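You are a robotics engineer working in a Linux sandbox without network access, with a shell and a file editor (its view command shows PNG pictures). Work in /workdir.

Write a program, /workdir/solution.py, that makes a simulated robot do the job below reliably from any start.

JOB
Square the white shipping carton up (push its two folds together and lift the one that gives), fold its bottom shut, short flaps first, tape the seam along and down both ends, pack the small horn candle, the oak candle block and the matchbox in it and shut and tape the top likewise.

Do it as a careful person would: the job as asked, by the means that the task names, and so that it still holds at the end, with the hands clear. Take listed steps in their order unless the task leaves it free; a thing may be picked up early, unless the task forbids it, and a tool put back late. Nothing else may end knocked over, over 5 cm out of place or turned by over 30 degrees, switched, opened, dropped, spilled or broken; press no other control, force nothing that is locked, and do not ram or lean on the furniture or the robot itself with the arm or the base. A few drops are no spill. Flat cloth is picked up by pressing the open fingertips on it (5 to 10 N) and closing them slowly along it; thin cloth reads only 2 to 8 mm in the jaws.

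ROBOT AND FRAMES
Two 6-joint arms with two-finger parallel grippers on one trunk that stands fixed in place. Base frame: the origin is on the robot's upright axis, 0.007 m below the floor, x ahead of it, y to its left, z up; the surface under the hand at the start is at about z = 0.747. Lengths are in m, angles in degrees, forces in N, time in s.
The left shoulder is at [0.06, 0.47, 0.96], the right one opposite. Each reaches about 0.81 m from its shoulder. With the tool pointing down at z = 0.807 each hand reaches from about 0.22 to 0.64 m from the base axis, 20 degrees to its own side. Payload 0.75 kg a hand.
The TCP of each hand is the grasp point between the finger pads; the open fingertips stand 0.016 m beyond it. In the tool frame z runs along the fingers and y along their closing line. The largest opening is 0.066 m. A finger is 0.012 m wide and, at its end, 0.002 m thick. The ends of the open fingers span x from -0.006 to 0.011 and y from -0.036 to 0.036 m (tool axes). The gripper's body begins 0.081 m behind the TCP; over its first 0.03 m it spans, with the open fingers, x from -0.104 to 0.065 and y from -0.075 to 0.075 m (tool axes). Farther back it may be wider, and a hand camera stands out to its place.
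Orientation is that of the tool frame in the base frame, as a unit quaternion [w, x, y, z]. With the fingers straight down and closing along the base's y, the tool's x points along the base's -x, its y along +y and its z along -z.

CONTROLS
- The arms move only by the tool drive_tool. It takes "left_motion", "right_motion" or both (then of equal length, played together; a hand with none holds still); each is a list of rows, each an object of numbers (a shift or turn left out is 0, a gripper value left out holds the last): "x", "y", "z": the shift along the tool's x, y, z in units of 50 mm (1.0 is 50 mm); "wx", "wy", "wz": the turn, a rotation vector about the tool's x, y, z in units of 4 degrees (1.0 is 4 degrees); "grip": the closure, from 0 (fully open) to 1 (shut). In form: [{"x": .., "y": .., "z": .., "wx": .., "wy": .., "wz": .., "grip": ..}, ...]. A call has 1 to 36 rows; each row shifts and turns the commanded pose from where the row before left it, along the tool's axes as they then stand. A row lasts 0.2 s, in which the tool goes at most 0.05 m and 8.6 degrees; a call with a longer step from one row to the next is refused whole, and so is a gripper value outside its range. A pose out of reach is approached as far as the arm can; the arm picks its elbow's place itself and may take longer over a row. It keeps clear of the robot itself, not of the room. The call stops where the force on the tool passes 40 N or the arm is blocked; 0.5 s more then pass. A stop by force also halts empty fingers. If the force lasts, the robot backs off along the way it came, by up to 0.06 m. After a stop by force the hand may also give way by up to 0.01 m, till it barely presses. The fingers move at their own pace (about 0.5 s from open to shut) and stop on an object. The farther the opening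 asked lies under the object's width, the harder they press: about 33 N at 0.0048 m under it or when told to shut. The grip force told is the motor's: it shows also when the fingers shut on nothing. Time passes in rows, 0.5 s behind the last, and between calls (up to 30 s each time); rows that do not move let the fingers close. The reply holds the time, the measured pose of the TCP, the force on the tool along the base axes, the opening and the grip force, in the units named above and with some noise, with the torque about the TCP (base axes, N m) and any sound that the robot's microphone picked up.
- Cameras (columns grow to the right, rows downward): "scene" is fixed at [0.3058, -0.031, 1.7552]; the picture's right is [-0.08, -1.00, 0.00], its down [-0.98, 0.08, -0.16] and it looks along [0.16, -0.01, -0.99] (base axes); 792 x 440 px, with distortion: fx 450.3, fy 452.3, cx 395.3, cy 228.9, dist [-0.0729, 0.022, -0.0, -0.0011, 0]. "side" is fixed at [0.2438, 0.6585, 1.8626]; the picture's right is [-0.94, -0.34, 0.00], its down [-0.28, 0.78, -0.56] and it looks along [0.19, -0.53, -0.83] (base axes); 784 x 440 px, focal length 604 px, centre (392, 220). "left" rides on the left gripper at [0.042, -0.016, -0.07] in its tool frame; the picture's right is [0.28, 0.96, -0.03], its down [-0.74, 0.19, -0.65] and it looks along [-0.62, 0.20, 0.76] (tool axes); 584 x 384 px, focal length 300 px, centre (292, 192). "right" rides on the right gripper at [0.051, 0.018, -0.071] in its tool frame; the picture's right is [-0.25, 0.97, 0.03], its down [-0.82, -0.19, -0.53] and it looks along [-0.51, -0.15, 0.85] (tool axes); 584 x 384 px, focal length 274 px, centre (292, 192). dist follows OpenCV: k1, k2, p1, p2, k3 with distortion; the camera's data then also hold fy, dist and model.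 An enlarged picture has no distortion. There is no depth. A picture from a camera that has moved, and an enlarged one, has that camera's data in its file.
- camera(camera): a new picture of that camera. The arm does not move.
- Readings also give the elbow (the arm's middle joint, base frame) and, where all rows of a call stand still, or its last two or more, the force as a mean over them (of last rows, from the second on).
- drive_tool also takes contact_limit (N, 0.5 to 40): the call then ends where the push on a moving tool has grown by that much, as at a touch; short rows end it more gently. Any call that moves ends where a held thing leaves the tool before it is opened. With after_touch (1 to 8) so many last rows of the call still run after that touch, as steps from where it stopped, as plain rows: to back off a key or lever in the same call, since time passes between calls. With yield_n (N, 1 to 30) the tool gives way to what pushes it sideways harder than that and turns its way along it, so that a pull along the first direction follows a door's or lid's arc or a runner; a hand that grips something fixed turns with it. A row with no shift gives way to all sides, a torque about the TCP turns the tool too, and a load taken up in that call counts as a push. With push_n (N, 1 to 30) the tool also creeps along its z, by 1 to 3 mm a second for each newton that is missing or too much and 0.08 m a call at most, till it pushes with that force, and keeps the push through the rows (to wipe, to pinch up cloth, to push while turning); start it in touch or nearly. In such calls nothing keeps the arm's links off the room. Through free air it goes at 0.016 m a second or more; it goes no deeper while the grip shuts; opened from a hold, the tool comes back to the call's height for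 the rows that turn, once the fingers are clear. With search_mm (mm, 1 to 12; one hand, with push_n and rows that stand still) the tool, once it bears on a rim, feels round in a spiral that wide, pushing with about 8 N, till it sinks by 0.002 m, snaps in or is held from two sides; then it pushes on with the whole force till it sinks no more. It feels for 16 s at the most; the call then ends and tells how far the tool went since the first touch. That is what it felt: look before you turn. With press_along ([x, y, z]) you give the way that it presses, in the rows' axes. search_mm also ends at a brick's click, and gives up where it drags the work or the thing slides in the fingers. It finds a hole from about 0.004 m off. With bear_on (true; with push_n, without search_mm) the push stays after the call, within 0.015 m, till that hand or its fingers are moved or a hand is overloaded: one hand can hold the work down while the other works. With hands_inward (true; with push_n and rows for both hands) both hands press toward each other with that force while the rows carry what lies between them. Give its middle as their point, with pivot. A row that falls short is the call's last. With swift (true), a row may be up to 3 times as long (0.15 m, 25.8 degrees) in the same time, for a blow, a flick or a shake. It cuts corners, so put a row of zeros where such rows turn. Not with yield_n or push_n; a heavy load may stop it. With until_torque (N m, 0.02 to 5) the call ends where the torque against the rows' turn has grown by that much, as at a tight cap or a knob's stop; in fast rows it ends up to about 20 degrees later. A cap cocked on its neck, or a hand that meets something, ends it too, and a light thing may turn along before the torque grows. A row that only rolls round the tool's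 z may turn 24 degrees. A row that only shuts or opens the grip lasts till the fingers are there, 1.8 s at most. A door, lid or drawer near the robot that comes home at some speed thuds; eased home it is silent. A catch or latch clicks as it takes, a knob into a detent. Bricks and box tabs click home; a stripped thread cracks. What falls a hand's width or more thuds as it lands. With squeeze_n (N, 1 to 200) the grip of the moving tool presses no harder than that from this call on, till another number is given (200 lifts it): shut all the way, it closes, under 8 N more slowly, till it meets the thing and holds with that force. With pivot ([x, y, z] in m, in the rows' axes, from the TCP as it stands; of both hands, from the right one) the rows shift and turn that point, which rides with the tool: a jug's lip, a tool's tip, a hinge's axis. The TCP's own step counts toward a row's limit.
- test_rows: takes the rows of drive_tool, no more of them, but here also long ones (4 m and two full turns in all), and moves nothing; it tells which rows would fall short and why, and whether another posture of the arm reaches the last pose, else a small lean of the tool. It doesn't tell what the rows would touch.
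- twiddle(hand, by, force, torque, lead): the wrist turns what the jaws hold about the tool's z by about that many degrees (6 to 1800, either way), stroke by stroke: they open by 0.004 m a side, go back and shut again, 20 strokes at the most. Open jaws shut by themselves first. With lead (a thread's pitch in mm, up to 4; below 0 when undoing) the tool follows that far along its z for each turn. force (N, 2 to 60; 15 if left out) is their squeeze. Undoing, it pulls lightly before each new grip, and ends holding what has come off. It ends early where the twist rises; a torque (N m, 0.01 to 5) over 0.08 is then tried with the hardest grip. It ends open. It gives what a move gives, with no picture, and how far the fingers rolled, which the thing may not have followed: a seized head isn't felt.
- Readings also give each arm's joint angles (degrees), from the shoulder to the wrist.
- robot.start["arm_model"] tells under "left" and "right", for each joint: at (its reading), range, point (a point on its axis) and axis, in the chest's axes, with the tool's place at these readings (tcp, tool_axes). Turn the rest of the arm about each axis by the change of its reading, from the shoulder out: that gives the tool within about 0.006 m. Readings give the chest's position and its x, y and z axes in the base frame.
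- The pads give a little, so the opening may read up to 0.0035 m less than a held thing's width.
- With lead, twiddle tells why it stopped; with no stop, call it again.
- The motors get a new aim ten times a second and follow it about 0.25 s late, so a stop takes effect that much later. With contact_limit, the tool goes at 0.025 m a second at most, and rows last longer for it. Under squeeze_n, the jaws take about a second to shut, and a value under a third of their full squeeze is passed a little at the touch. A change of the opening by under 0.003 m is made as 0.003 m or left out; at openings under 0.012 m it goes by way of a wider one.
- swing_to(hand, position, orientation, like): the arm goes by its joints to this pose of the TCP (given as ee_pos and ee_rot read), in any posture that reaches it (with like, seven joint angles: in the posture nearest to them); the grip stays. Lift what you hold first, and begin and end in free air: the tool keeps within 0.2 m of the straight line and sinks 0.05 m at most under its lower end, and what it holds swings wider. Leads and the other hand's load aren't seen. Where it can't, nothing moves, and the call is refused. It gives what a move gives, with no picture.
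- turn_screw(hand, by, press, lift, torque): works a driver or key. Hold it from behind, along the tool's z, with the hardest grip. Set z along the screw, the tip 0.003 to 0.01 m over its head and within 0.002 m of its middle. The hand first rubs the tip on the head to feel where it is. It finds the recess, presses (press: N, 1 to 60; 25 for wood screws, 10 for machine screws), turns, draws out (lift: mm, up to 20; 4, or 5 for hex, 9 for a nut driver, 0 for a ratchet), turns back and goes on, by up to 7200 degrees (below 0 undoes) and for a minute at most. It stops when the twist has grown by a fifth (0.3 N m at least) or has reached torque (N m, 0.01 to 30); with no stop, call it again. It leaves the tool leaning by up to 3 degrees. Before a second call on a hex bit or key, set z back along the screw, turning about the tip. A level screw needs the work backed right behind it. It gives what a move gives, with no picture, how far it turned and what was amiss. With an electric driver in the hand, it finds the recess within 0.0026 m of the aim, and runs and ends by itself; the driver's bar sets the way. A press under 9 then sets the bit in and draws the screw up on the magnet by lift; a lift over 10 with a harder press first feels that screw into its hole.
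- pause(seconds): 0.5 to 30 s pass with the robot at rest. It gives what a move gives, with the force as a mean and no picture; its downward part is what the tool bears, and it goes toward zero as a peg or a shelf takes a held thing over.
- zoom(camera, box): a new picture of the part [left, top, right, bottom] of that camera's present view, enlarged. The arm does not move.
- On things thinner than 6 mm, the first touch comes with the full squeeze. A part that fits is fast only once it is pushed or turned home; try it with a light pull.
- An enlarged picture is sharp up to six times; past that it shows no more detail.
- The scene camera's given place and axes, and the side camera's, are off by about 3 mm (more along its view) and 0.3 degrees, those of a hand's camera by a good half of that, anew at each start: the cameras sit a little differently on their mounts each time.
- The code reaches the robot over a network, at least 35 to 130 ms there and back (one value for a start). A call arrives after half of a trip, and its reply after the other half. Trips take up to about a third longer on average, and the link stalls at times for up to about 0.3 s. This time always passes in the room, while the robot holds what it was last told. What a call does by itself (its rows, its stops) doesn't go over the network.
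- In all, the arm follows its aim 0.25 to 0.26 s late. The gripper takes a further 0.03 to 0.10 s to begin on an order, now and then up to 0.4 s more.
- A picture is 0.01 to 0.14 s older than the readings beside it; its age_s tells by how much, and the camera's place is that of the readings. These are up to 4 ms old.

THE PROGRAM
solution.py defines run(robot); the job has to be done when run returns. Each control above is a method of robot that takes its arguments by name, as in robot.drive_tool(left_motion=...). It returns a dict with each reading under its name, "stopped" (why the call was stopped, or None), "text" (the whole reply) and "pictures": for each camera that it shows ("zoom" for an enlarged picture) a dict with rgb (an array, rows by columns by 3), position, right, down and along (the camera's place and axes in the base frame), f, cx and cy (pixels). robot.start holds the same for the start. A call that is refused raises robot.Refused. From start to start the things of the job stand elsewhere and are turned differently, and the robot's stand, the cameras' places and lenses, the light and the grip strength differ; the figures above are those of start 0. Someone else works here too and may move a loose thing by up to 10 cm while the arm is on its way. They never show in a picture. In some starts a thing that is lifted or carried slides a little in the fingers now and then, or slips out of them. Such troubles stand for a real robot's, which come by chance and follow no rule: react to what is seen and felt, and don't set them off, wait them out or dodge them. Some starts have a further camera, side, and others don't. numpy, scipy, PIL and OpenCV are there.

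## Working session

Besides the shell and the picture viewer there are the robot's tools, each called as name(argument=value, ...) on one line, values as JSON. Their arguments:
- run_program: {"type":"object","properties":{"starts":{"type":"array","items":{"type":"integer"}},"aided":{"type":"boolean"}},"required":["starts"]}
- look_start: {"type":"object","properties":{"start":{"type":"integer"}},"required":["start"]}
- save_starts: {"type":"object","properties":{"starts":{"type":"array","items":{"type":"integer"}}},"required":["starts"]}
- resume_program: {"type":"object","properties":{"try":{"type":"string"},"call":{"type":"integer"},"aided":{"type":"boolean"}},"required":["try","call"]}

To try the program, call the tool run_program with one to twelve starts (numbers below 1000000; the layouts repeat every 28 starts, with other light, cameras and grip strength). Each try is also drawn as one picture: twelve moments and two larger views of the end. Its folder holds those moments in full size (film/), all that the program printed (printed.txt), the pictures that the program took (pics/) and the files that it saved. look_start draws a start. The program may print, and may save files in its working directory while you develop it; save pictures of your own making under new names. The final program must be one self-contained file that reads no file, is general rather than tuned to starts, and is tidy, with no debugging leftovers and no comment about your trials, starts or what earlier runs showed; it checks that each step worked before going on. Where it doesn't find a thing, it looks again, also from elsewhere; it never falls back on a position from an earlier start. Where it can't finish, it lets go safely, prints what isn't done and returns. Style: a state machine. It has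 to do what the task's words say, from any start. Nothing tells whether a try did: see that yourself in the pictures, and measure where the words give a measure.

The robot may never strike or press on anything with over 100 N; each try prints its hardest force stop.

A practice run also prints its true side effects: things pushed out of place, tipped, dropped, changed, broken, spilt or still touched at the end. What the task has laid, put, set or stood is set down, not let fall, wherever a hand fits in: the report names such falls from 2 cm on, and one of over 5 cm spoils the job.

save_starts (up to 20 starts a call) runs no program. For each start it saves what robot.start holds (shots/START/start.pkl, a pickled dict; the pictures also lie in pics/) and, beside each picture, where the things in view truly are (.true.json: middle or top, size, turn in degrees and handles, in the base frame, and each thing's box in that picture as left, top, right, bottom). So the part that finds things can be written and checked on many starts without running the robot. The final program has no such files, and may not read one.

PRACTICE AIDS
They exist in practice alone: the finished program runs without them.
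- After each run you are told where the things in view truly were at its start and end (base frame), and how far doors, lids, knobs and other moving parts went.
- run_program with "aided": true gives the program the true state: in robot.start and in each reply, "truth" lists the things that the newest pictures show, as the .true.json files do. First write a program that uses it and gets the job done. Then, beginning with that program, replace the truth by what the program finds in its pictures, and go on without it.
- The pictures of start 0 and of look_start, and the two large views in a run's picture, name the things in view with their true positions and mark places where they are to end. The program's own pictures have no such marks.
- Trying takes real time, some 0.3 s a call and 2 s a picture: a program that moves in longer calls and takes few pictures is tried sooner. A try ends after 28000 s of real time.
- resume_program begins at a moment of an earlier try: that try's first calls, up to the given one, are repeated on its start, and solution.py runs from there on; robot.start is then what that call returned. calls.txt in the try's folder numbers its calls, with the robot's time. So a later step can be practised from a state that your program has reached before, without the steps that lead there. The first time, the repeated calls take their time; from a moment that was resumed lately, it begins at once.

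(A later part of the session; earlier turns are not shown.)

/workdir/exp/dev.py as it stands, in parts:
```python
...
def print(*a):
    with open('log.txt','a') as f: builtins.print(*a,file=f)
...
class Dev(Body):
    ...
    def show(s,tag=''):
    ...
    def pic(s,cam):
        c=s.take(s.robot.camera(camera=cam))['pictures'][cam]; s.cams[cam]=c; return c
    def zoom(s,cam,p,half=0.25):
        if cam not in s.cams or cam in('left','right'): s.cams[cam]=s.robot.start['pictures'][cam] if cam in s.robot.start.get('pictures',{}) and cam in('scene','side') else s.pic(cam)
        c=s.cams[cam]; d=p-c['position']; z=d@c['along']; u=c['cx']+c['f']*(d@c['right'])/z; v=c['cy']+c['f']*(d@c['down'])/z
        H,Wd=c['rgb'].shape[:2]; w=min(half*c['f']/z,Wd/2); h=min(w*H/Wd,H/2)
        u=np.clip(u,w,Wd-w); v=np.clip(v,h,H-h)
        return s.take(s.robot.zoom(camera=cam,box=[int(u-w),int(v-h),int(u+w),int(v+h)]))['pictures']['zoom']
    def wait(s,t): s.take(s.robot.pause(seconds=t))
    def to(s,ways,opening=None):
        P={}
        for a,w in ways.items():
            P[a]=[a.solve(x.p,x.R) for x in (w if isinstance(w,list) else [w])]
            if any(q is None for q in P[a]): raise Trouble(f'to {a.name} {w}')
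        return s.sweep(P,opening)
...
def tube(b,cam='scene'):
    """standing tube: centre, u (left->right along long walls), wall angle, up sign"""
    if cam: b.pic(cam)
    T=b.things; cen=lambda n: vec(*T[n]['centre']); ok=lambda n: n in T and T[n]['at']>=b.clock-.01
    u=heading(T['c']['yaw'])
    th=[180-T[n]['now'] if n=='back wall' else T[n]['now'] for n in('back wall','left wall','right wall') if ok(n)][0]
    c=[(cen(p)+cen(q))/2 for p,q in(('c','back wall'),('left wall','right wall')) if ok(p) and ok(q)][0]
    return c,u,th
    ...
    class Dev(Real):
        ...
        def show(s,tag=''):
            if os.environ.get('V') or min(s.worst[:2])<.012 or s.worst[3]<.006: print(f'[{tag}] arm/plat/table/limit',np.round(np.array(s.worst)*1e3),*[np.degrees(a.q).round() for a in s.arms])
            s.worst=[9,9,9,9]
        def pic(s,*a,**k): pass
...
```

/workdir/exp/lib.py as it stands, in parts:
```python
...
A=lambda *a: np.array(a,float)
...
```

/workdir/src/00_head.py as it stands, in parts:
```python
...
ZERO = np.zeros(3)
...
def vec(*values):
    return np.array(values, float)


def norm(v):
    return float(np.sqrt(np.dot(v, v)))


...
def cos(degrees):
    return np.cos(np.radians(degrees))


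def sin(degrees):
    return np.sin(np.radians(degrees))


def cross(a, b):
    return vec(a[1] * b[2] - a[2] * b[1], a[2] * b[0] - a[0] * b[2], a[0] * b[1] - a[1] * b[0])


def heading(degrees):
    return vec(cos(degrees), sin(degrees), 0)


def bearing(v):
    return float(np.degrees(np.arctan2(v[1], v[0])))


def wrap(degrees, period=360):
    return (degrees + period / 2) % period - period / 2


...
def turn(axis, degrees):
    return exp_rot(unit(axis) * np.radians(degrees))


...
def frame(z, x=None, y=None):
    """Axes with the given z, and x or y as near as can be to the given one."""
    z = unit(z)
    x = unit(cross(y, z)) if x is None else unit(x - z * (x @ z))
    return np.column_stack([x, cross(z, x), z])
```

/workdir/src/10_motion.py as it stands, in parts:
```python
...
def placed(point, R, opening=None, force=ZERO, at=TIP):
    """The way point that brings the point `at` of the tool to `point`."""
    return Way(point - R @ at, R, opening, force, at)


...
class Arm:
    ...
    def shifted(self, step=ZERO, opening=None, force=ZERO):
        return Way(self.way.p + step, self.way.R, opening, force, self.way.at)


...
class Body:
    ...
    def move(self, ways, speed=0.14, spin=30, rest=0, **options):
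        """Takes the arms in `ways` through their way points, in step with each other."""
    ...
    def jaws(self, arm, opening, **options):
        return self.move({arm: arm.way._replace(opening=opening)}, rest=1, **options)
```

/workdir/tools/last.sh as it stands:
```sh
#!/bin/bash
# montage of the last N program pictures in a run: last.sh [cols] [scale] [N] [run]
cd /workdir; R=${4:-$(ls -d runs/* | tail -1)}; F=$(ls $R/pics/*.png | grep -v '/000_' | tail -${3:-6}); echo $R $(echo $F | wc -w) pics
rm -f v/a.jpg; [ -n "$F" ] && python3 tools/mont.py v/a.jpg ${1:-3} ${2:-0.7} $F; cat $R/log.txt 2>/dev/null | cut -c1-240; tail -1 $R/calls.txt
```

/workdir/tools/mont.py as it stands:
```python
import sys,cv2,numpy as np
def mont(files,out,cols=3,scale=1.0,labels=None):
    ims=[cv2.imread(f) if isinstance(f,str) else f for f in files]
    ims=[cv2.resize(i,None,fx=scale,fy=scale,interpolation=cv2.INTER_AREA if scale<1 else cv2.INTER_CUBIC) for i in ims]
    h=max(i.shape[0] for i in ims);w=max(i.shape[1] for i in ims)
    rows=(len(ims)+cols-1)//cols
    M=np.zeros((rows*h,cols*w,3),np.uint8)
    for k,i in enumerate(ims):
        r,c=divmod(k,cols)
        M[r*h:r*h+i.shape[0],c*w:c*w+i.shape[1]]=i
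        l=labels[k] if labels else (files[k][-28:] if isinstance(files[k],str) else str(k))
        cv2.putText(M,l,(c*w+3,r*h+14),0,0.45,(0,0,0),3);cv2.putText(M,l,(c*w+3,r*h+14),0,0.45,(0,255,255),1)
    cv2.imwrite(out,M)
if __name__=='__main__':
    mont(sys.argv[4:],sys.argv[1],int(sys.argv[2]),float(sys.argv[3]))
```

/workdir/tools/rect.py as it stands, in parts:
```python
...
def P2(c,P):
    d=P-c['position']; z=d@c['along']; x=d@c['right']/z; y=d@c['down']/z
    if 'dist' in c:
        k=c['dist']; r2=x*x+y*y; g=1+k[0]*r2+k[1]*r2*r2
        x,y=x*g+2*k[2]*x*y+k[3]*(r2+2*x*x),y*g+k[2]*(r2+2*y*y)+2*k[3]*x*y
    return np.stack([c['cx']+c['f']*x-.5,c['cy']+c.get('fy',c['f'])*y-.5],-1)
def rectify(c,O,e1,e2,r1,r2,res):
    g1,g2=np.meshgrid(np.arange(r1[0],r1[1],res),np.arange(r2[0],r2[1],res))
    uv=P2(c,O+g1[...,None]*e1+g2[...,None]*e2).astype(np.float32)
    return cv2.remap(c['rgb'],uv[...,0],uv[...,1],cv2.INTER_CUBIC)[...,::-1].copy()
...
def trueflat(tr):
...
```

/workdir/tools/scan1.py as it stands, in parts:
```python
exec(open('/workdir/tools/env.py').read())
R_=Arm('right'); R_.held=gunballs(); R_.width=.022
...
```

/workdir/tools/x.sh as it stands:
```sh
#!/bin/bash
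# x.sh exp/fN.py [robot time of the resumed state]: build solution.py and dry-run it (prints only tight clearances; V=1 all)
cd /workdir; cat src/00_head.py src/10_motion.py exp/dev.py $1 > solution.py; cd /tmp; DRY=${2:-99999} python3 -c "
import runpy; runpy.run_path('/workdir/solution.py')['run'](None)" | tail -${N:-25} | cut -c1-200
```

```bash
cd /workdir && cat > tools/layouts.py <<'E'
import sys; sys.path.insert(0,'/workdir/tools')
from rect import *
import glob,json,pickle
ims=[]; res=.0042; LAY={}
for s in range(28):
    st=pickle.load(open(f'shots/{s}/start.pkl','rb')); tr=[]
    for f in sorted(glob.glob(f'shots/{s}/pics/*.true.json')):
        for t in json.load(open(f))['things']:
            if not any(t['name']==k['name'] and t.get('centre')==k.get('centre') for k in tr): tr.append(t)
    O,u,a=trueflat(tr); LAY[s]=dict(flat=(O,u,a),things=tr)
    c=st['pictures']['scene']; c={k:(np.array(v) if isinstance(v,list) else v) for k,v in c.items()}
    im=rectify(c,A(0,0,O[2]),A(0,-1,0),A(-1,0,0),(-.6,.75),(-.78,-.14),res/2); im=cv2.resize(im,None,fx=.5,fy=.5,interpolation=cv2.INTER_AREA)
    px=lambda p:(int((.6-p[1])/res),int((.78-p[0])/res))
    cv2.rectangle(im,px((.55,.1)),px((.27,-.25)),(0,255,0),1)
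    cv2.putText(im,f"{s}{'s' if 'side' in st['pictures'] else ''} z{O[2]:.3f}",(2,148),0,.42,(0,255,255))
    ims.append(im)
pickle.dump(LAY,open('shots/lay.pkl','wb'))
ims+=[ims[0]*0]*2
cv2.imwrite('v/a.jpg',np.vstack([np.hstack(ims[i:i+5]) for i in range(0,30,5)]),[1,92])
E
python3 tools/layouts.py
```

```text
(no output)
```

View /workdir/v/a.jpg

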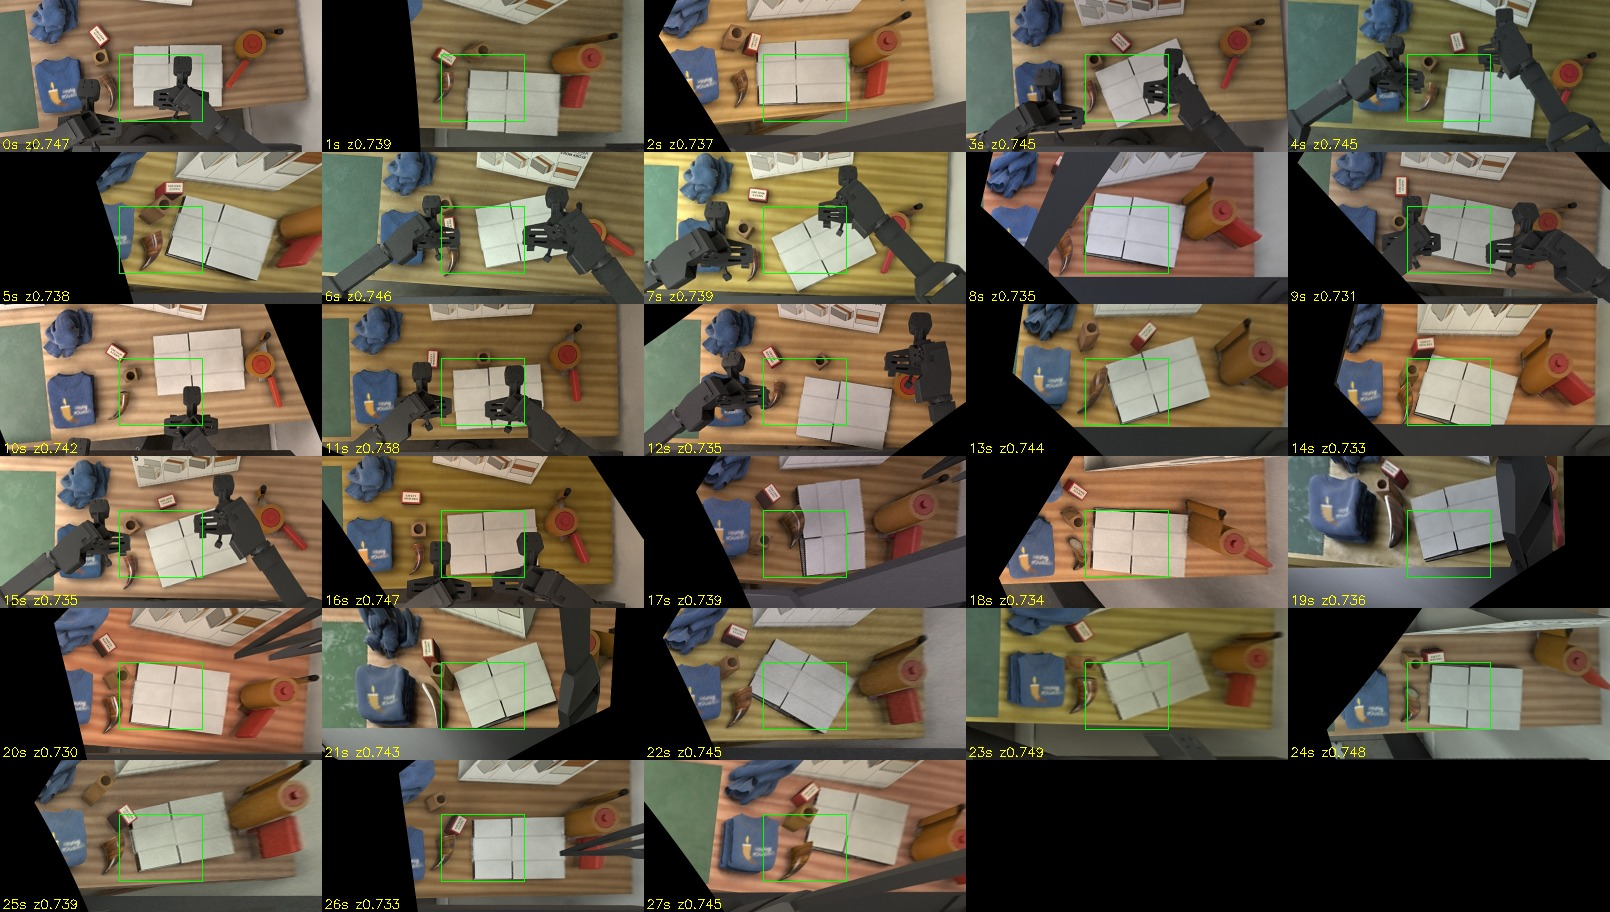

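```bash
cd /workdir && cat > /tmp/it.py <<'E'
import sys; sys.path.insert(0,'/workdir/tools')
from rect import *
import pickle
LAY=pickle.load(open('shots/lay.pkl','rb')); ims=[]
for s in range(28):
    st=pickle.load(open(f'shots/{s}/start.pkl','rb'))
    h=[t for t in LAY[s]['things'] if 'horn' in t['name']]
    if not h: continue
    h=h[0]; P=np.array(h['centre']); best=None
    for n,c in st['pictures'].items():
        c={k:(np.array(v) if isinstance(v,list) else v) for k,v in c.items()}
        uv=P2(c,P); d=P-c['position']; H,W=c['rgb'].shape[:2]
        if d@c['along']>0 and 40<uv[0]<W-40 and 40<uv[1]<H-40 and (n in('scene','side') or uv[1]<150):
            q=c['f']/np.linalg.norm(d)*abs(d[2])/np.linalg.norm(d)
            if best is None or q>best[0]: best=q,n,c
    if best:
        im=rectify(best[2],P,A(0,-1,0),A(-1,0,0),(-.08,.08),(-.1,.1),.001)
        cv2.putText(im,f"{s} {best[1]} y{h['yaw']:.0f} t{h['tilt']}",(0,10),0,.4,(0,255,255)); cv2.putText(im,f"{h['size']} {P[2]-LAY[s]['flat'][0][2]:.3f}".replace('0.','.'),(0,196),0,.35,(0,255,255)); cv2.circle(im,(80,100),1,(0,255,0),-1)
        ims.append(im)
ims+=[ims[0]*0]*(30-len(ims))
cv2.imwrite('v/a.jpg',np.vstack([np.hstack(ims[i:i+10]) for i in range(0,30,10)]),[1,92])
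E
python3 /tmp/it.py
```

```text
(no output)
```

View /workdir/v/a.jpg

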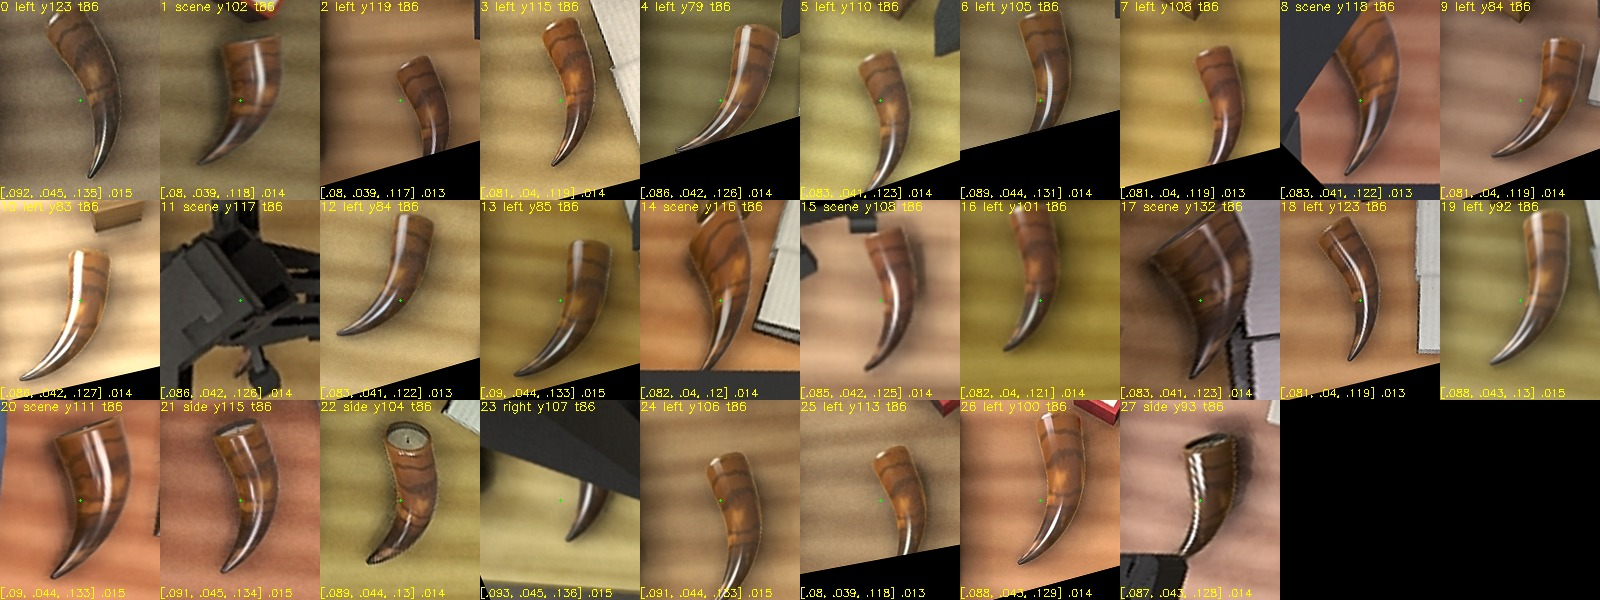

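```bash
cd /workdir
cat >> exp/dev.py <<'E'
def swung(way,pivot,axis,deg,step=ZERO):
    Q=turn(axis,deg); return way._replace(p=pivot+Q@(way.p-pivot)+step,R=Q@way.R)
def leaning(toward,lean):
    """hand pointing down and along `toward`, mount up"""
    return frame(-Z*cos(lean)+toward*sin(lean),x=-toward-Z*sin(lean))
E
cat > exp/g10.py <<'E'
def main(robot):
    b=Dev(robot,resume='040'); L,Rr=b.arms; T=vec(.003,0,.016)
    c,u,th=tube(b); a=cross(Z,u); z0=.747; base=c*vec(1,1,0)+Z*z0
    P=base+a*.076-u*.03+Z*.155; R=leaning(u,20)
    b.to({L:placed(P+Z*.06,R,at=T)},.03); b.move({L:placed(P,R,at=T)},speed=.06); b.jaws(L,0); b.pic('scene'); b.show('pinch')
    W={h:h.way for h in b.arms}
    def flare(f,o,half): return {h:[swung(W[h],base-o*h.sign*half+Z*.105,cross(Z,-o*h.sign),k) for k in f] for h in b.arms}
    b.move(flare([15,30,45],a,.075)); b.pic('scene'); b.show('flared'); b.wait(3); b.move(flare([35,22],a,.075))
    b.jaws(Rr,.02); b.move({Rr:[Rr.shifted(-u*.04),Rr.shifted(-u*.04+Z*.08-a*.12)]}); b.pic('scene'); b.show('one')
    A=vec(.39,-.06,z0); w=L.way; d=-90-bearing(u)
    b.move({L:[swung(w,base,Z,d*t,(A-base)*t+Z*.004*(t<1)) for t in np.linspace(0,1,9)]}); b.jaws(L,.025); b.move({L:[L.shifted(-L.way.R[:,2]*.05),L.shifted(-L.way.R[:,2]*.05+vec(-.07,.12,.04))]})
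    c,u,th=tube(b); b.show('turned')
    if b.clock<0: c,u=A,-Y
    base=c*vec(1,1,0)+Z*z0; a=cross(Z,u); R=leaning(a,0)
    W={h:placed(base+u*h.sign*(.105 if h is L else .112)+Z*.15,R,at=T) for h in b.arms}
    b.to({h:W[h]._replace(p=W[h].p+Z*.06) for h in b.arms},.055); b.move(W,speed=.06); b.move({h:W[h]._replace(opening=0) for h in b.arms},rest=2); b.pic('scene'); b.show('pinch2')
    b.move(flare([15,30,45],-u,.11)); b.pic('scene'); b.show('flared'); b.wait(3); b.move(flare([35,22],-u,.11))
    b.move({h:h.shifted(opening=.025) for h in b.arms},rest=2); b.move({h:h.shifted(-h.way.R[:,2]*.06) for h in b.arms}); b.move({Rr:Rr.shifted(vec(-.05,-.1,0)),L:L.shifted(vec(-.05,.2,0))})
    for name,(pu,pa,roll) in (('matchbox',(.052,.038,20)),('oak candle block',(-.005,.036,20)),('small horn candle',(.015,-.04,-20))):
        c,u,th=tube(b); b.show('free')
        if b.clock<0: c,u=A,-Y
        base=c*vec(1,1,0)+Z*z0; a=cross(Z,u)
        t=b.things[name]; G=vec(*t['centre']); out=bearing(G-L.shoulder)
        if 'horn' in name: G=G-heading(t['yaw'])*.015-heading(t['yaw']+90)*.019; d=heading(t['yaw']-90-20); h=.008; op=.06
        elif 'oak' in name: d=heading(out+wrap(t['yaw']-out,90)); G=G+d*.01; h=.012; op=.066
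        else: d=heading(out+wrap(t['yaw']-out,180)); G=G-d*.008; h=.006; op=.066
        G[2]=z0+h; R=leaning(d,25)
        b.to({L:placed(G+Z*.1,R,at=T)},op); b.pic('left'); b.move({L:placed(G,R,at=T)},speed=.06); b.jaws(L,0,squeeze_n=12); b.show('grip'); wd=L.width
        b.move({L:L.shifted(Z*.08)},speed=.06); b.pic('left'); b.show('lifted'); print(b.things[name]['centre'],b.things[name]['tilt'],L.torque)
        Q=turn(u,roll); R=Q@leaning(u,25); P=base+u*pu+a*pa+Z*(.008+h+.009); up=Q@Z
        b.to({L:[placed(vec(.4,.16,z0+.25),R,at=T),placed(P+Z*.22,R,at=T)]}); b.show('over')
        b.move({L:placed(P+Z*.08,R,at=T)},speed=.08); b.pic('scene'); b.show('half')
        b.move({L:placed(P,R,at=T)},speed=.05); b.pic('left'); b.pic('scene'); b.show('down')
        b.jaws(L,min(.066,wd+.012),squeeze_n=200); b.move({L:[L.shifted(up*.04),L.shifted(Z*.21)]},speed=.08); b.move({L:L.shifted(Y*.22)}); b.zoom('scene',base,.25); b.show('out')
        t=b.things[name]; r=vec(*t['centre'])-base; print(name,r@u,r@a,r[2],t['tilt'])
E
V=1 N=50 tools/x.sh exp/g10.py
```

```text
[pinch] arm/plat/table/limit [98. 35. 41. 27.] [ 61.  40.  59. -22.  75.  76.] [  72.   32.  129. -118.   82.  -17.]
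[flared] arm/plat/table/limit [106.  17.  38.  32.] [ 51.  17. 114.  71.   2.  -3.] [  69.   34.  134. -122.   85.   35.]
[one] arm/plat/table/limit [143.   9.  39.  16.] [ 57.  24.  92. -19.  39.  82.] [  62.    2.  158. -128.   79.    6.]
A-base)*t+Z*.004*(t<1)) for t in np.linspace(0,1,9)]}); b.jaws(L,.025); b.move({L:[L.shifted(-L.way.R[:,2]*.05),L.shifted(-L.way.R[:,2]*.05+vec(-.07,.12,.04))]})
    ~~~~~~^^^^^^^^^^^^^^^^^^^^^^^^^^^^^^^^^^^^^^^^^^^^^^^^^^^^^^^^^^^^^^^^^^^^^^^^^^^^^^^
  File "/workdir/solution.py", line 297, in move
    raise Trouble('the %s hand cannot reach %s' % (arm.name, np.round(way.p, 3)))
<run_path>.Trouble: the left hand cannot reach [0.482 0.009 0.917]
```

```bash
cd /workdir && python3 - <<'E'
s=open('exp/g10.py').read()
s=s.replace("-u*.03+Z*.155; R=leaning(u,20)","-u*.01+Z*.155; R=leaning(-u,0)").replace("d=-90-bearing(u)","d=90-bearing(u)").replace("vec(-.07,.12,.04)","vec(0,.15,.02)")
s=s.replace("    if b.clock<0: c,u=A,-Y\n","    if b.clock<0: c,u=A,-Y\n    u=-u*np.sign(u[1])\n",1).replace("        if b.clock<0: c,u=A,-Y\n","        if b.clock<0: c,u=A,-Y\n        u=-u*np.sign(u[1])\n").replace(".105 if h is L else .112",".1 if h is Rr else .112")
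open('exp/g10.py','w').write(s)
E
V=1 N=50 tools/x.sh exp/g10.py | cut -c1-100
```

```text
^^^^^^^
  File "/workdir/solution.py", line 423, in to
    if any(q is None for q in P[a]): raise Trouble(f'to {a.name} {w}')
                                     ^^^^^^^^^^^^^^^^^^^^^^^^^^^^^^^^^
<run_path>.Trouble: to left Way(p=array([0.4125, 0.0246, 0.978 ]), R=array([[ 0.9848,  0.1736, -0.  
       [ 0.1736, -0.9848, -0.    ],
       [ 0.    ,  0.    , -1.    ]]), opening=None, force=array([0., 0., 0.]), at=array([0.003, 0.  
```

```bash
cd /workdir && python3 - <<'E'
s=open('exp/g10.py').read()
s=s.replace("-u*.01+Z*.155; R=leaning(-u,0)","+u*.02+Z*.158; R=leaning(u,45)").replace("d=90-bearing(u)","d=-90-bearing(u)")
i=s.index("    b.jaws(Rr,.02)"); j=s.index("    c,u,th=tube(b); b.show('turned')")
s=s[:i]+'''    b.move({h:h.shifted(opening=.02) for h in b.arms},rest=2); b.move({Rr:[Rr.shifted(-u*.035+Z*.01),Rr.shifted(-u*.03+Z*.12)],L:[L.shifted(Z*.04+a*.02),L.shifted(Z*.08+a*.12)]}); c,u,th=tube(b); b.show('one')
    base=c*vec(1,1,0)+Z*z0; a=cross(Z,u); Q=turn(u,22); R=Q@leaning(-u,0); P=base-a*.076+Z*.105+Q@Z*.05
    b.to({Rr:placed(P+Q@Z*.07,R,at=T)},.03); b.move({Rr:placed(P,R,at=T)},speed=.06); b.jaws(Rr,0); b.show('pinch')
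    A=vec(.39,-.06,z0); w=Rr.way; d=-90-bearing(u)
    b.move({Rr:[swung(w,base,Z,d*t,(A-base)*t+Z*.004*(t<1)) for t in np.linspace(0,1,9)]}); b.jaws(Rr,.025); b.move({Rr:[Rr.shifted(-Rr.way.R[:,2]*.05),Rr.shifted(-Rr.way.R[:,2]*.05+vec(0,-.15,.02))]})
'''+s[j:]
open('exp/g10.py','w').write(s)
E
V=1 N=50 tools/x.sh exp/g10.py | cut -c1-130
```

```text
[pinch] arm/plat/table/limit [97. 35. 41. 27.] [ 64.  40.  68. -51.  66.  93.] [  72.   32.  129. -118.   82.  -17.]
30, in run
    try: main(robot)
         ~~~~^^^^^^^
  File "/workdir/solution.py", line 496, in main
    b.move(flare([15,30,45],a,.075)); b.pic('scene'); b.show('flared'); b.wait(3); b.move(flare([35,22],a,.075))
    ~~~~~~^^^^^^^^^^^^^^^^^^^^^^^^^^
  File "/workdir/solution.py", line 297, in move
    raise Trouble('the %s hand cannot reach %s' % (arm.name, np.round(way.p, 3)))
<run_path>.Trouble: the left hand cannot reach [0.428 0.075 0.898]
```

```bash
cd /workdir && python3 - <<'E'
s=open('exp/g10.py').read()
s=s.replace("+u*.02+Z*.158; R=leaning(u,45)","-u*.065+Z*.155; R=leaning(u,0)").replace("b.to({L:placed(P+Z*.06,R,at=T)},.03)","b.to({L:[placed(P+Z*.07+Y*.1,R,at=T),placed(P+Z*.05,R,at=T)]},.024)")
open('exp/g10.py','w').write(s)
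E
V=1 N=50 tools/x.sh exp/g10.py | cut -c1-130 | sed 's/arm.plat.table.limit//; s/\. */ /g; s/  */ /g'
```

```text
[pinch] [109 35 41 18 ] [57 44 50 -3 87 68 ] [ 72 32 129 -118 82 -17 ]
[flared] [117 17 38 29 ] [ 46 18 111 62 27 4 ] [ 69 34 134 -122 85 35 ]
[one] [147 16 39 33 ] [ 43 2 104 13 58 48 ] [ 76 7 135 -111 76 -13 ]
[pinch] [242 93 144 4 ] [ 43 2 104 13 58 48 ] [ 32 28 82 21 64 -167 ]
[turned] [100 124 145 4 ] [ 43 2 104 13 58 48 ] [ 64 -8 118 -24 62 -17 ]
[pinch2] [ 56 153 149 24 ] [52 40 57 -3 83 53 ] [44 23 87 -1 70 44 ]
[flared] [ 82 191 133 31 ] [ 36 22 105 58 41 -6 ] [ 21 13 117 59 50 -21 ]
[free] [175 196 135 41 ] [ 20 -7 120 21 62 11 ] [ 18 -8 120 22 63 8 ]
[grip] [496 205 4 7 ] [ 16 60 52 24 65 -85 ] [ 18 -8 120 22 63 8 ]
[lifted] [501 205 15 9 ] [ 17 53 50 23 73 -81 ] [ 18 -8 120 22 63 8 ]
[0 601, 0 223, 0 758] 0 [ 0 1 -0 01 0 11]
=array([0 3946, 0 164 , 1 0118]), R=array([[ 0 1445, 0 9397, 0 31 ],
 [ 0 9063, 0 , -0 4226],
 [-0 3971, 0 342 , -0 8517]]), opening=None, force=array([0 , 0 , 0 ]), at=array([0 003, 0 , 0 016])), Way(p=array([ 0 4
 [ 0 9063, 0 , -0 4226],
 [-0 3971, 0 342 , -0 8517]]), opening=None, force=array([0 , 0 , 0 ]), at=array([0 003, 0 , 0 016]))]
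```

```bash
cd /workdir && python3 - <<'E'
s=open('exp/g10.py').read()
s=s.replace("A=vec(.39,-.06,z0)","A=vec(.385,-.05,z0)").replace("placed(P+Z*.22,R,at=T)","placed(P+Z*.19-u*(pu+.03),R,at=T)").replace("placed(P+Z*.08,R,at=T)},speed=.08)","placed(P+Z*.08-u*(pu+.03)*.35,R,at=T)},speed=.08)").replace("L.shifted(up*.04),L.shifted(Z*.21)","L.shifted(up*.04-u*.01),L.shifted(Z*.19-u*(pu+.03))").replace("z0+.25","z0+.22")
open('exp/g10.py','w').write(s)
E
V=1 N=50 tools/x.sh exp/g10.py | cut -c1-130 | sed 's/arm.plat.table.limit//; s/\. / /g; s/  */ /g' | tail -n +11
```

```text
[0.601, 0.223, 0.758] 0 [ 0.1 -0.01 0.11]
[over] [182 201 104 20.] [ 55 31 68 -3 51 -39.] [ 20 -8 120 22 62 10.]
[half] [143 171 100 20.] [ 58 47 61 -6 42 -34.] [ 20 -8 120 22 62 10.]
[down] [127 148 20 7.] [ 59 60 51 -7 38 -31.] [ 20 -8 120 22 62 10.]
[out] [126 142 18 7.] [ 33 2 110 15 40 -72.] [ 20 -8 120 22 62 10.]
matchbox -0.273 0.21599999999999997 0.01100000000000001 0
[free] [9000 9000 9000 9000.] [ 33 2 110 15 40 -72.] [ 20 -8 120 22 62 10.]
[grip] [388 201 10 31.] [ 41 36 100 -37 30 71.] [ 20 -8 120 22 62 10.]
[lifted] [399 201 21 33.] [ 41 26 98 -29 40 61.] [ 20 -8 120 22 62 10.]
[0.468, 0.191, 0.767] 0 [ 0.1 -0.01 0.11]
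[over] [183 201 98 37.] [ 55 30 67 -3 51 -39.] [ 20 -8 120 22 62 10.]
[half] [171 172 106 28.] [ 56 39 73 -4 36 -37.] [ 20 -8 120 22 62 10.]
[down] [177 146 26 19.] [ 56 48 73 -5 28 -35.] [ 20 -8 120 22 62 10.]
[out] [174 142 24 19.] [ 33 2 110 14 41 -71.] [ 20 -8 120 22 62 10.]
oak candle block -0.241 0.08300000000000002 0.020000000000000018 0
[free] [9000 9000 9000 9000.] [ 33 2 110 14 41 -71.] [ 20 -8 120 22 62 10.]
[grip] [384 99 6 41.] [ 51 26 122 -54 21 90.] [ 20 -8 120 22 62 10.]
[lifted] [395 99 17 43.] [ 51 14 120 -35 32 69.] [ 20 -8 120 22 62 10.]
[0.347, 0.204, 0.761] 86 [ 0.1 -0.01 0.11]
[over] [187 133 90 27.] [ 50 40 52 28 83 -37.] [ 20 -8 120 22 62 10.]
[half] [165 174 102 17.] [ 52 50 54 29 71 -42.] [ 20 -8 120 22 62 10.]
[down] [166 143 22 7.] [ 53 60 50 31 65 -45.] [ 20 -8 120 22 62 10.]
[out] [166 143 20 7.] [ 28 11 98 29 79 -65.] [ 20 -8 120 22 62 10.]
small horn candle -0.254 -0.038000000000000034 0.014000000000000012 86
```

resume_program(try="040_start72", call=347, aided=true)

```text
start 72: the program ran to its end; ended at 745 s after 82 calls; force stops 0; side effects: none; picture: runs/041_start72/film.png
truly, at the start (base frame, m): white shipping carton middle [0.413, -0.042, 0.749], turned -86.0 degrees; small horn candle middle [0.347, 0.204, 0.761], turned 101.0 degrees; white shipping carton inside top [0.369, -0.044, 0.826], turned -86.0 degrees; oak candle block middle [0.468, 0.191, 0.767], turned 91.0 degrees; matchbox middle [0.601, 0.223, 0.758], turned -92.0 degrees; white shipping carton left bottom flap middle [0.326, -0.012, 0.756], turned to 0.0 degrees (shut 90.0, open 0.0); white shipping carton front bottom flap middle [0.325, -0.047, 0.749], turned to 0.0 degrees (shut 90.0, open 0.0); folded blue t-shirt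 middle [0.407, 0.388, 0.779], turned -87.0 degrees; white shipping carton back bottom flap middle [0.334, -0.197, 0.759], turned to 0.0 degrees (shut 90.0, open 0.0); white shipping carton left wall middle [0.411, -0.007, 0.756], turned to 2.0 degrees (shut 90.0, open 0.0); folded blue t-shirt middle [0.417, 0.392, 0.758], turned -90.0 degrees; white shipping carton back wall middle [0.423, -0.191, 0.759], turned to 178.0 degrees (shut 90.0, open 0.0); white shipping carton left top flap middle [0.496, -0.001, 0.756], turned to 0.0 degrees (shut 90.0, open 0.0); white shipping carton front top flap middle [0.502, -0.036, 0.749], turned to 0.0 degrees (shut 90.0, open 0.0); white shipping carton back top flap middle [0.512, -0.185, 0.759], turned to 0.0 degrees (shut 90.0, open 0.0)
truly, at the end (base frame, m): white shipping carton middle [0.464, -0.042, 0.8], turned -92.0 degrees; small horn candle middle [0.352, -0.037, 0.778], turned 18.0 degrees; white shipping carton inside top [0.385, -0.04, 0.758], turned -92.0 degrees; oak candle block middle [0.431, -0.029, 0.774], turned 1.0 degrees; matchbox middle [0.422, -0.104, 0.767], turned -92.0 degrees; white shipping carton right top flap middle [0.387, -0.168, 0.885], turned to -20.1 degrees (shut 90.0, open 0.0); white shipping carton left top flap middle [0.393, 0.083, 0.885], turned to -21.4 degrees (shut 90.0, open 0.0); white shipping carton right wall middle [0.383, -0.155, 0.803], turned to 87.5 degrees (shut 90.0, open 0.0); white shipping carton left wall middle [0.39, 0.069, 0.803], turned to 87.5 degrees (shut 90.0, open 0.0); white shipping carton back top flap middle [0.3, -0.043, 0.893], turned to -20.7 degrees (shut 90.0, open 0.0); red tape gun middle [0.472, -0.414, 0.777], turned 24.0 degrees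; folded blue t-shirt middle [0.407, 0.388, 0.779], turned -87.0 degrees; white shipping carton right bottom flap middle [0.381, -0.116, 0.756], turned to 89.6 degrees (shut 90.0, open 0.0); white shipping carton left bottom flap middle [0.389, 0.031, 0.756], turned to 89.6 degrees (shut 90.0, open 0.0); folded blue t-shirt middle [0.417, 0.392, 0.758], turned -90.0 degrees; white shipping carton front top flap middle [0.482, -0.043, 0.885], turned to -23.3 degrees (shut 90.0, open 0.0)
truly, parts that move: white shipping carton left bottom flap turns from 90 (shut) to 0 (open) degrees: 0 at the start, 0 to 89.8 on the way, 89.6 at the end; white shipping carton front bottom flap turns from 90 (shut) to 0 (open) degrees: 0 at the start, 0 to 88 on the way, 87.9 at the end; white shipping carton back bottom flap turns from 90 (shut) to 0 (open) degrees: 0 at the start, 0 to 87.8 on the way, 87.8 at the end; white shipping carton left wall turns from 90 (shut) to 0 (open) degrees: 2 at the start, 2 to 87.5 on the way, 87.5 at the end; white shipping carton back wall turns from 90 (shut) to 0 (open) degrees: 178 at the start, 92.5 to 178 on the way, 92.5 at the end; white shipping carton left top flap turns from 90 (shut) to 0 (open) degrees: 0 at the start, -42.4 to 27.6 on the way, -21.4 at the end; white shipping carton front top flap turns from 90 (shut) to 0 (open) degrees: 0 at the start, -45.7 to 1.9 on the way, -23.3 at the end; white shipping carton back top flap turns from 90 (shut) to 0 (open) degrees: 0 at the start, -42 to 0.7 on the way, -20.7 at the end
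```

```bash
cd /workdir && tools/last.sh 6 0.36 30 | sed 's/[bflr]bf=[0-9?]* //g'
```

```text
runs/041_start72 30 pics
[pinch] t=615.0 L e=[ 0 -1  3] r=0.6 F=[-1  3  2] w=2 R e=[2 0 4] r=1.6 F=[2 0 8] w=2 | c=[0.423, 0.026, 0.804] 9 91 ltf=20 lw=87 
[flared] t=617.5 L e=[ 0 -3  7] r=1.0 F=[ 6 -7  1] w=2 R e=[ 3 -2  5] r=1.4 F=[1 0 9] w=2 | c=[0.423, 0.026, 0.806] 10 92 btf=-42 ftf=-45 ltf=11 lw=87 
[one] t=626.7 L e=[ 2 -1  0] r=0.4 F=[ 7 -7  0] w=20 R e=[-1  3 -2] r=0.2 F=[-1  0 -6] w=20 | c=[0.424, 0.026, 0.806] 10 92 btf=-20 ftf=-24 ltf=11 lw=87 
[pinch] t=635.1 L e=[ 1  0 -1] r=0.4 F=[ 8 -8  1] w=20 R e=[ 0  0 -2] r=0.1 F=[-2 -3  2] w=2 | c=[0.423, 0.026, 0.805] 10 92 btf=-20 ftf=-23 ltf=11 lw=87 
[turned] t=644.9 L e=[ 1  0 -1] r=0.4 F=[ 7 -8  1] w=20 R e=[ 0  0 -3] r=0.4 F=[3 8 1] w=26 | c=[0.461, -0.044, 0.806] -90 92 btf=-21 ftf=-23 ltf=11 lw=87 
[pinch2] t=651.7 L e=[3 3 0] r=0.8 F=[ 3 -2  7] w=3 R e=[ 2 -2  1] r=0.5 F=[4 2 7] w=2 | c=[0.461, -0.037, 0.805] -90 92 btf=-21 ftf=-23 ltf=6 lw=87 rtf=2 
[flared] t=654.1 L e=[7 4 3] r=1.1 F=[2 2 6] w=2 R e=[ 0 -3 -4] r=1.1 F=[ 0 -2  4] w=3 | c=[0.463, -0.043, 0.806] -92 92 btf=-21 ftf=-23 ltf=-42 lw=87 rtf=-41 
[free] t=664.0 L e=[ 3 -1  0] r=0.3 F=[ 8 -4  0] w=25 R e=[ 2  1 -1] r=0.2 F=[6 4 0] w=26 | c=[0.461, -0.042, 0.806] -92 92 btf=-21 ftf=-23 ltf=-22 lw=87 rtf=-20 
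[grip] t=672.0 L e=[ 1  0 -2] r=0.3 F=[-6  2  5] w=50 R e=[ 1  1 -1] r=0.1 F=[7 3 0] w=26 | c=[0.461, -0.042, 0.806] -92 92 btf=-21 ftf=-23 ltf=-22 lw=87 rtf=-20 
[lifted] t=674.0 L e=[ 1  0 -1] r=0.3 F=[-1  0 -6] w=50 R e=[ 1  1 -1] r=0.1 F=[8 4 0] w=26 | c=[0.461, -0.042, 0.806] -92 92 btf=-21 ftf=-23 ltf=-22 lw=87 rtf=-20 
[0.601, 0.222, 0.839] 0 [-0.12 -0.12 -0.01]
[over] t=677.7 L e=[-3  0 -2] r=0.3 F=[-8 11 -4] w=50 R e=[ 1  1 -1] r=0.1 F=[ 7  4 -1] w=26 | c=[0.461, -0.042, 0.806] -92 92 btf=-21 ftf=-23 ltf=-22 lw=87 rtf=-20 
[half] t=679.9 L e=[-1  0 -3] r=0.2 F=[-9 14  1] w=50 R e=[ 1  1 -1] r=0.1 F=[6 5 0] w=26 | c=[0.461, -0.042, 0.806] -92 92 btf=-21 ftf=-23 ltf=-22 lw=87 rtf=-20 
[down] t=682.3 L e=[2 1 2] r=0.6 F=[-8 15  5] w=50 R e=[ 1  1 -1] r=0.1 F=[7 3 1] w=26 | c=[0.465, -0.042, 0.801] -92 88 btf=-21 ftf=-23 ltf=-22 lw=87 rtf=-20 
[out] t=690.6 L e=[ 4 -2 -2] r=0.4 F=[ 8 -6  0] w=62 R e=[ 1  1 -1] r=0.1 F=[7 4 0] w=26 | c=[0.463, -0.042, 0.8] -92 88 btf=-21 ftf=-23 ltf=-21 lw=87 rtf=-20 
matchbox 0.05965410932182105 0.03960602531206863 0.020000000000000018 2
[free] t=690.6 L e=[ 4 -2 -2] r=0.4 F=[ 8 -6  0] w=62 R e=[ 1  1 -1] r=0.1 F=[7 4 0] w=26 | c=[0.463, -0.042, 0.8] -92 88 btf=-21 ftf=-23 ltf=-21 lw=87 rtf=-20 
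[grip] t=698.6 L e=[ 1 -1 -1] r=0.1 F=[0 1 4] w=58 R e=[ 1  1 -1] r=0.1 F=[8 4 1] w=26 | c=[0.463, -0.042, 0.8] -92 88 btf=-21 ftf=-23 ltf=-21 lw=87 rtf=-20 
[lifted] t=700.6 L e=[ 2 -2 -2] r=0.5 F=[-1  1 -7] w=58 R e=[ 1  1 -1] r=0.1 F=[7 4 0] w=26 | c=[0.463, -0.042, 0.8] -92 88 btf=-21 ftf=-23 ltf=-21 lw=87 rtf=-20 
[0.468, 0.189, 0.845] 0 [-0.09 -0.1   0.06]
[over] t=705.6 L e=[-1  0 -3] r=0.2 F=[-9 12 -3] w=58 R e=[ 1  1 -1] r=0.1 F=[7 4 0] w=26 | c=[0.463, -0.042, 0.8] -92 88 btf=-21 ftf=-23 ltf=-21 lw=87 rtf=-20 
[half] t=707.6 L e=[ 1  0 -1] r=0.4 F=[ 2 -2  4] w=58 R e=[ 1  1 -1] r=0.1 F=[8 4 1] w=26 | c=[0.463, -0.042, 0.8] -92 88 btf=-21 ftf=-23 ltf=-21 lw=87 rtf=-20 
[down] t=709.9 L e=[ 2  1 -1] r=0.3 F=[-7 11  4] w=58 R e=[ 1  1 -1] r=0.1 F=[ 6  5 -1] w=26 | c=[0.463, -0.042, 0.8] -92 88 btf=-21 ftf=-23 ltf=-21 lw=87 rtf=-20 
[out] t=716.7 L e=[ 1 -1  0] r=0.3 F=[ 8 -6 -1] w=66 R e=[ 1  1 -1] r=0.1 F=[8 4 0] w=26 | c=[0.463, -0.042, 0.8] -92 88 btf=-21 ftf=-23 ltf=-21 lw=87 rtf=-20 
oak candle block -0.016247244286576465 0.035454577322149905 0.027000000000000024 5
[free] t=716.7 L e=[ 1 -1  0] r=0.3 F=[ 8 -6 -1] w=66 R e=[ 1  1 -1] r=0.1 F=[8 4 0] w=26 | c=[0.463, -0.042, 0.8] -92 88 btf=-21 ftf=-23 ltf=-21 lw=87 rtf=-20 
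[grip] t=725.5 L e=[ 0  0 -2] r=0.3 F=[ 1 -2 -1] w=36 R e=[ 1  1 -1] r=0.1 F=[5 4 0] w=26 | c=[0.463, -0.042, 0.8] -92 88 btf=-21 ftf=-23? ltf=-21 lw=87 rtf=-20 
[lifted] t=727.5 L e=[ 0  0 -5] r=0.6 F=[-1  2 -8] w=36 R e=[ 1  1 -1] r=0.1 F=[ 7  4 -1] w=26 | c=[0.463, -0.042, 0.8] -92 88 btf=-21 ftf=-23? ltf=-21 lw=87 rtf=-20 
[0.35, 0.209, 0.838] 86 [-0.06 -0.02  0.03]
[over] t=732.6 L e=[-1 -1 -3] r=0.6 F=[-10  12  -2] w=36 R e=[ 1  1 -1] r=0.1 F=[6 4 0] w=26 | c=[0.463, -0.042, 0.8] -92 88 btf=-21 ftf=-23 ltf=-21 lw=87 rtf=-20 
[half] t=734.8 L e=[ 0  0 -3] r=0.3 F=[-10  14   0] w=36 R e=[ 1  1 -1] r=0.1 F=[7 4 0] w=26 | c=[0.463, -0.042, 0.8] -92 88 btf=-21 ftf=-23 ltf=-21 lw=87 rtf=-20 
[down] t=737.3 L e=[ 3 -1  4] r=0.5 F=[-10  16   8] w=36 R e=[ 1  1 -1] r=0.1 F=[ 7  4 -1] w=26 | c=[0.461, -0.042, 0.802] -92 89 btf=-21 ftf=-23 ltf=-21 lw=87 rtf=-20 
[out] t=744.6 L e=[ 3 -3 -3] r=0.3 F=[ 9 -6 -1] w=48 R e=[ 1  1 -1] r=0.1 F=[7 4 0] w=26 | c=[0.464, -0.042, 0.8] -92 88 btf=-21 ftf=-23 ltf=-21 lw=88 rtf=-20 
small horn candle -0.004310066660719991 -0.03417123535051304 0.031000000000000028 74
429 744.6 s zoom
```

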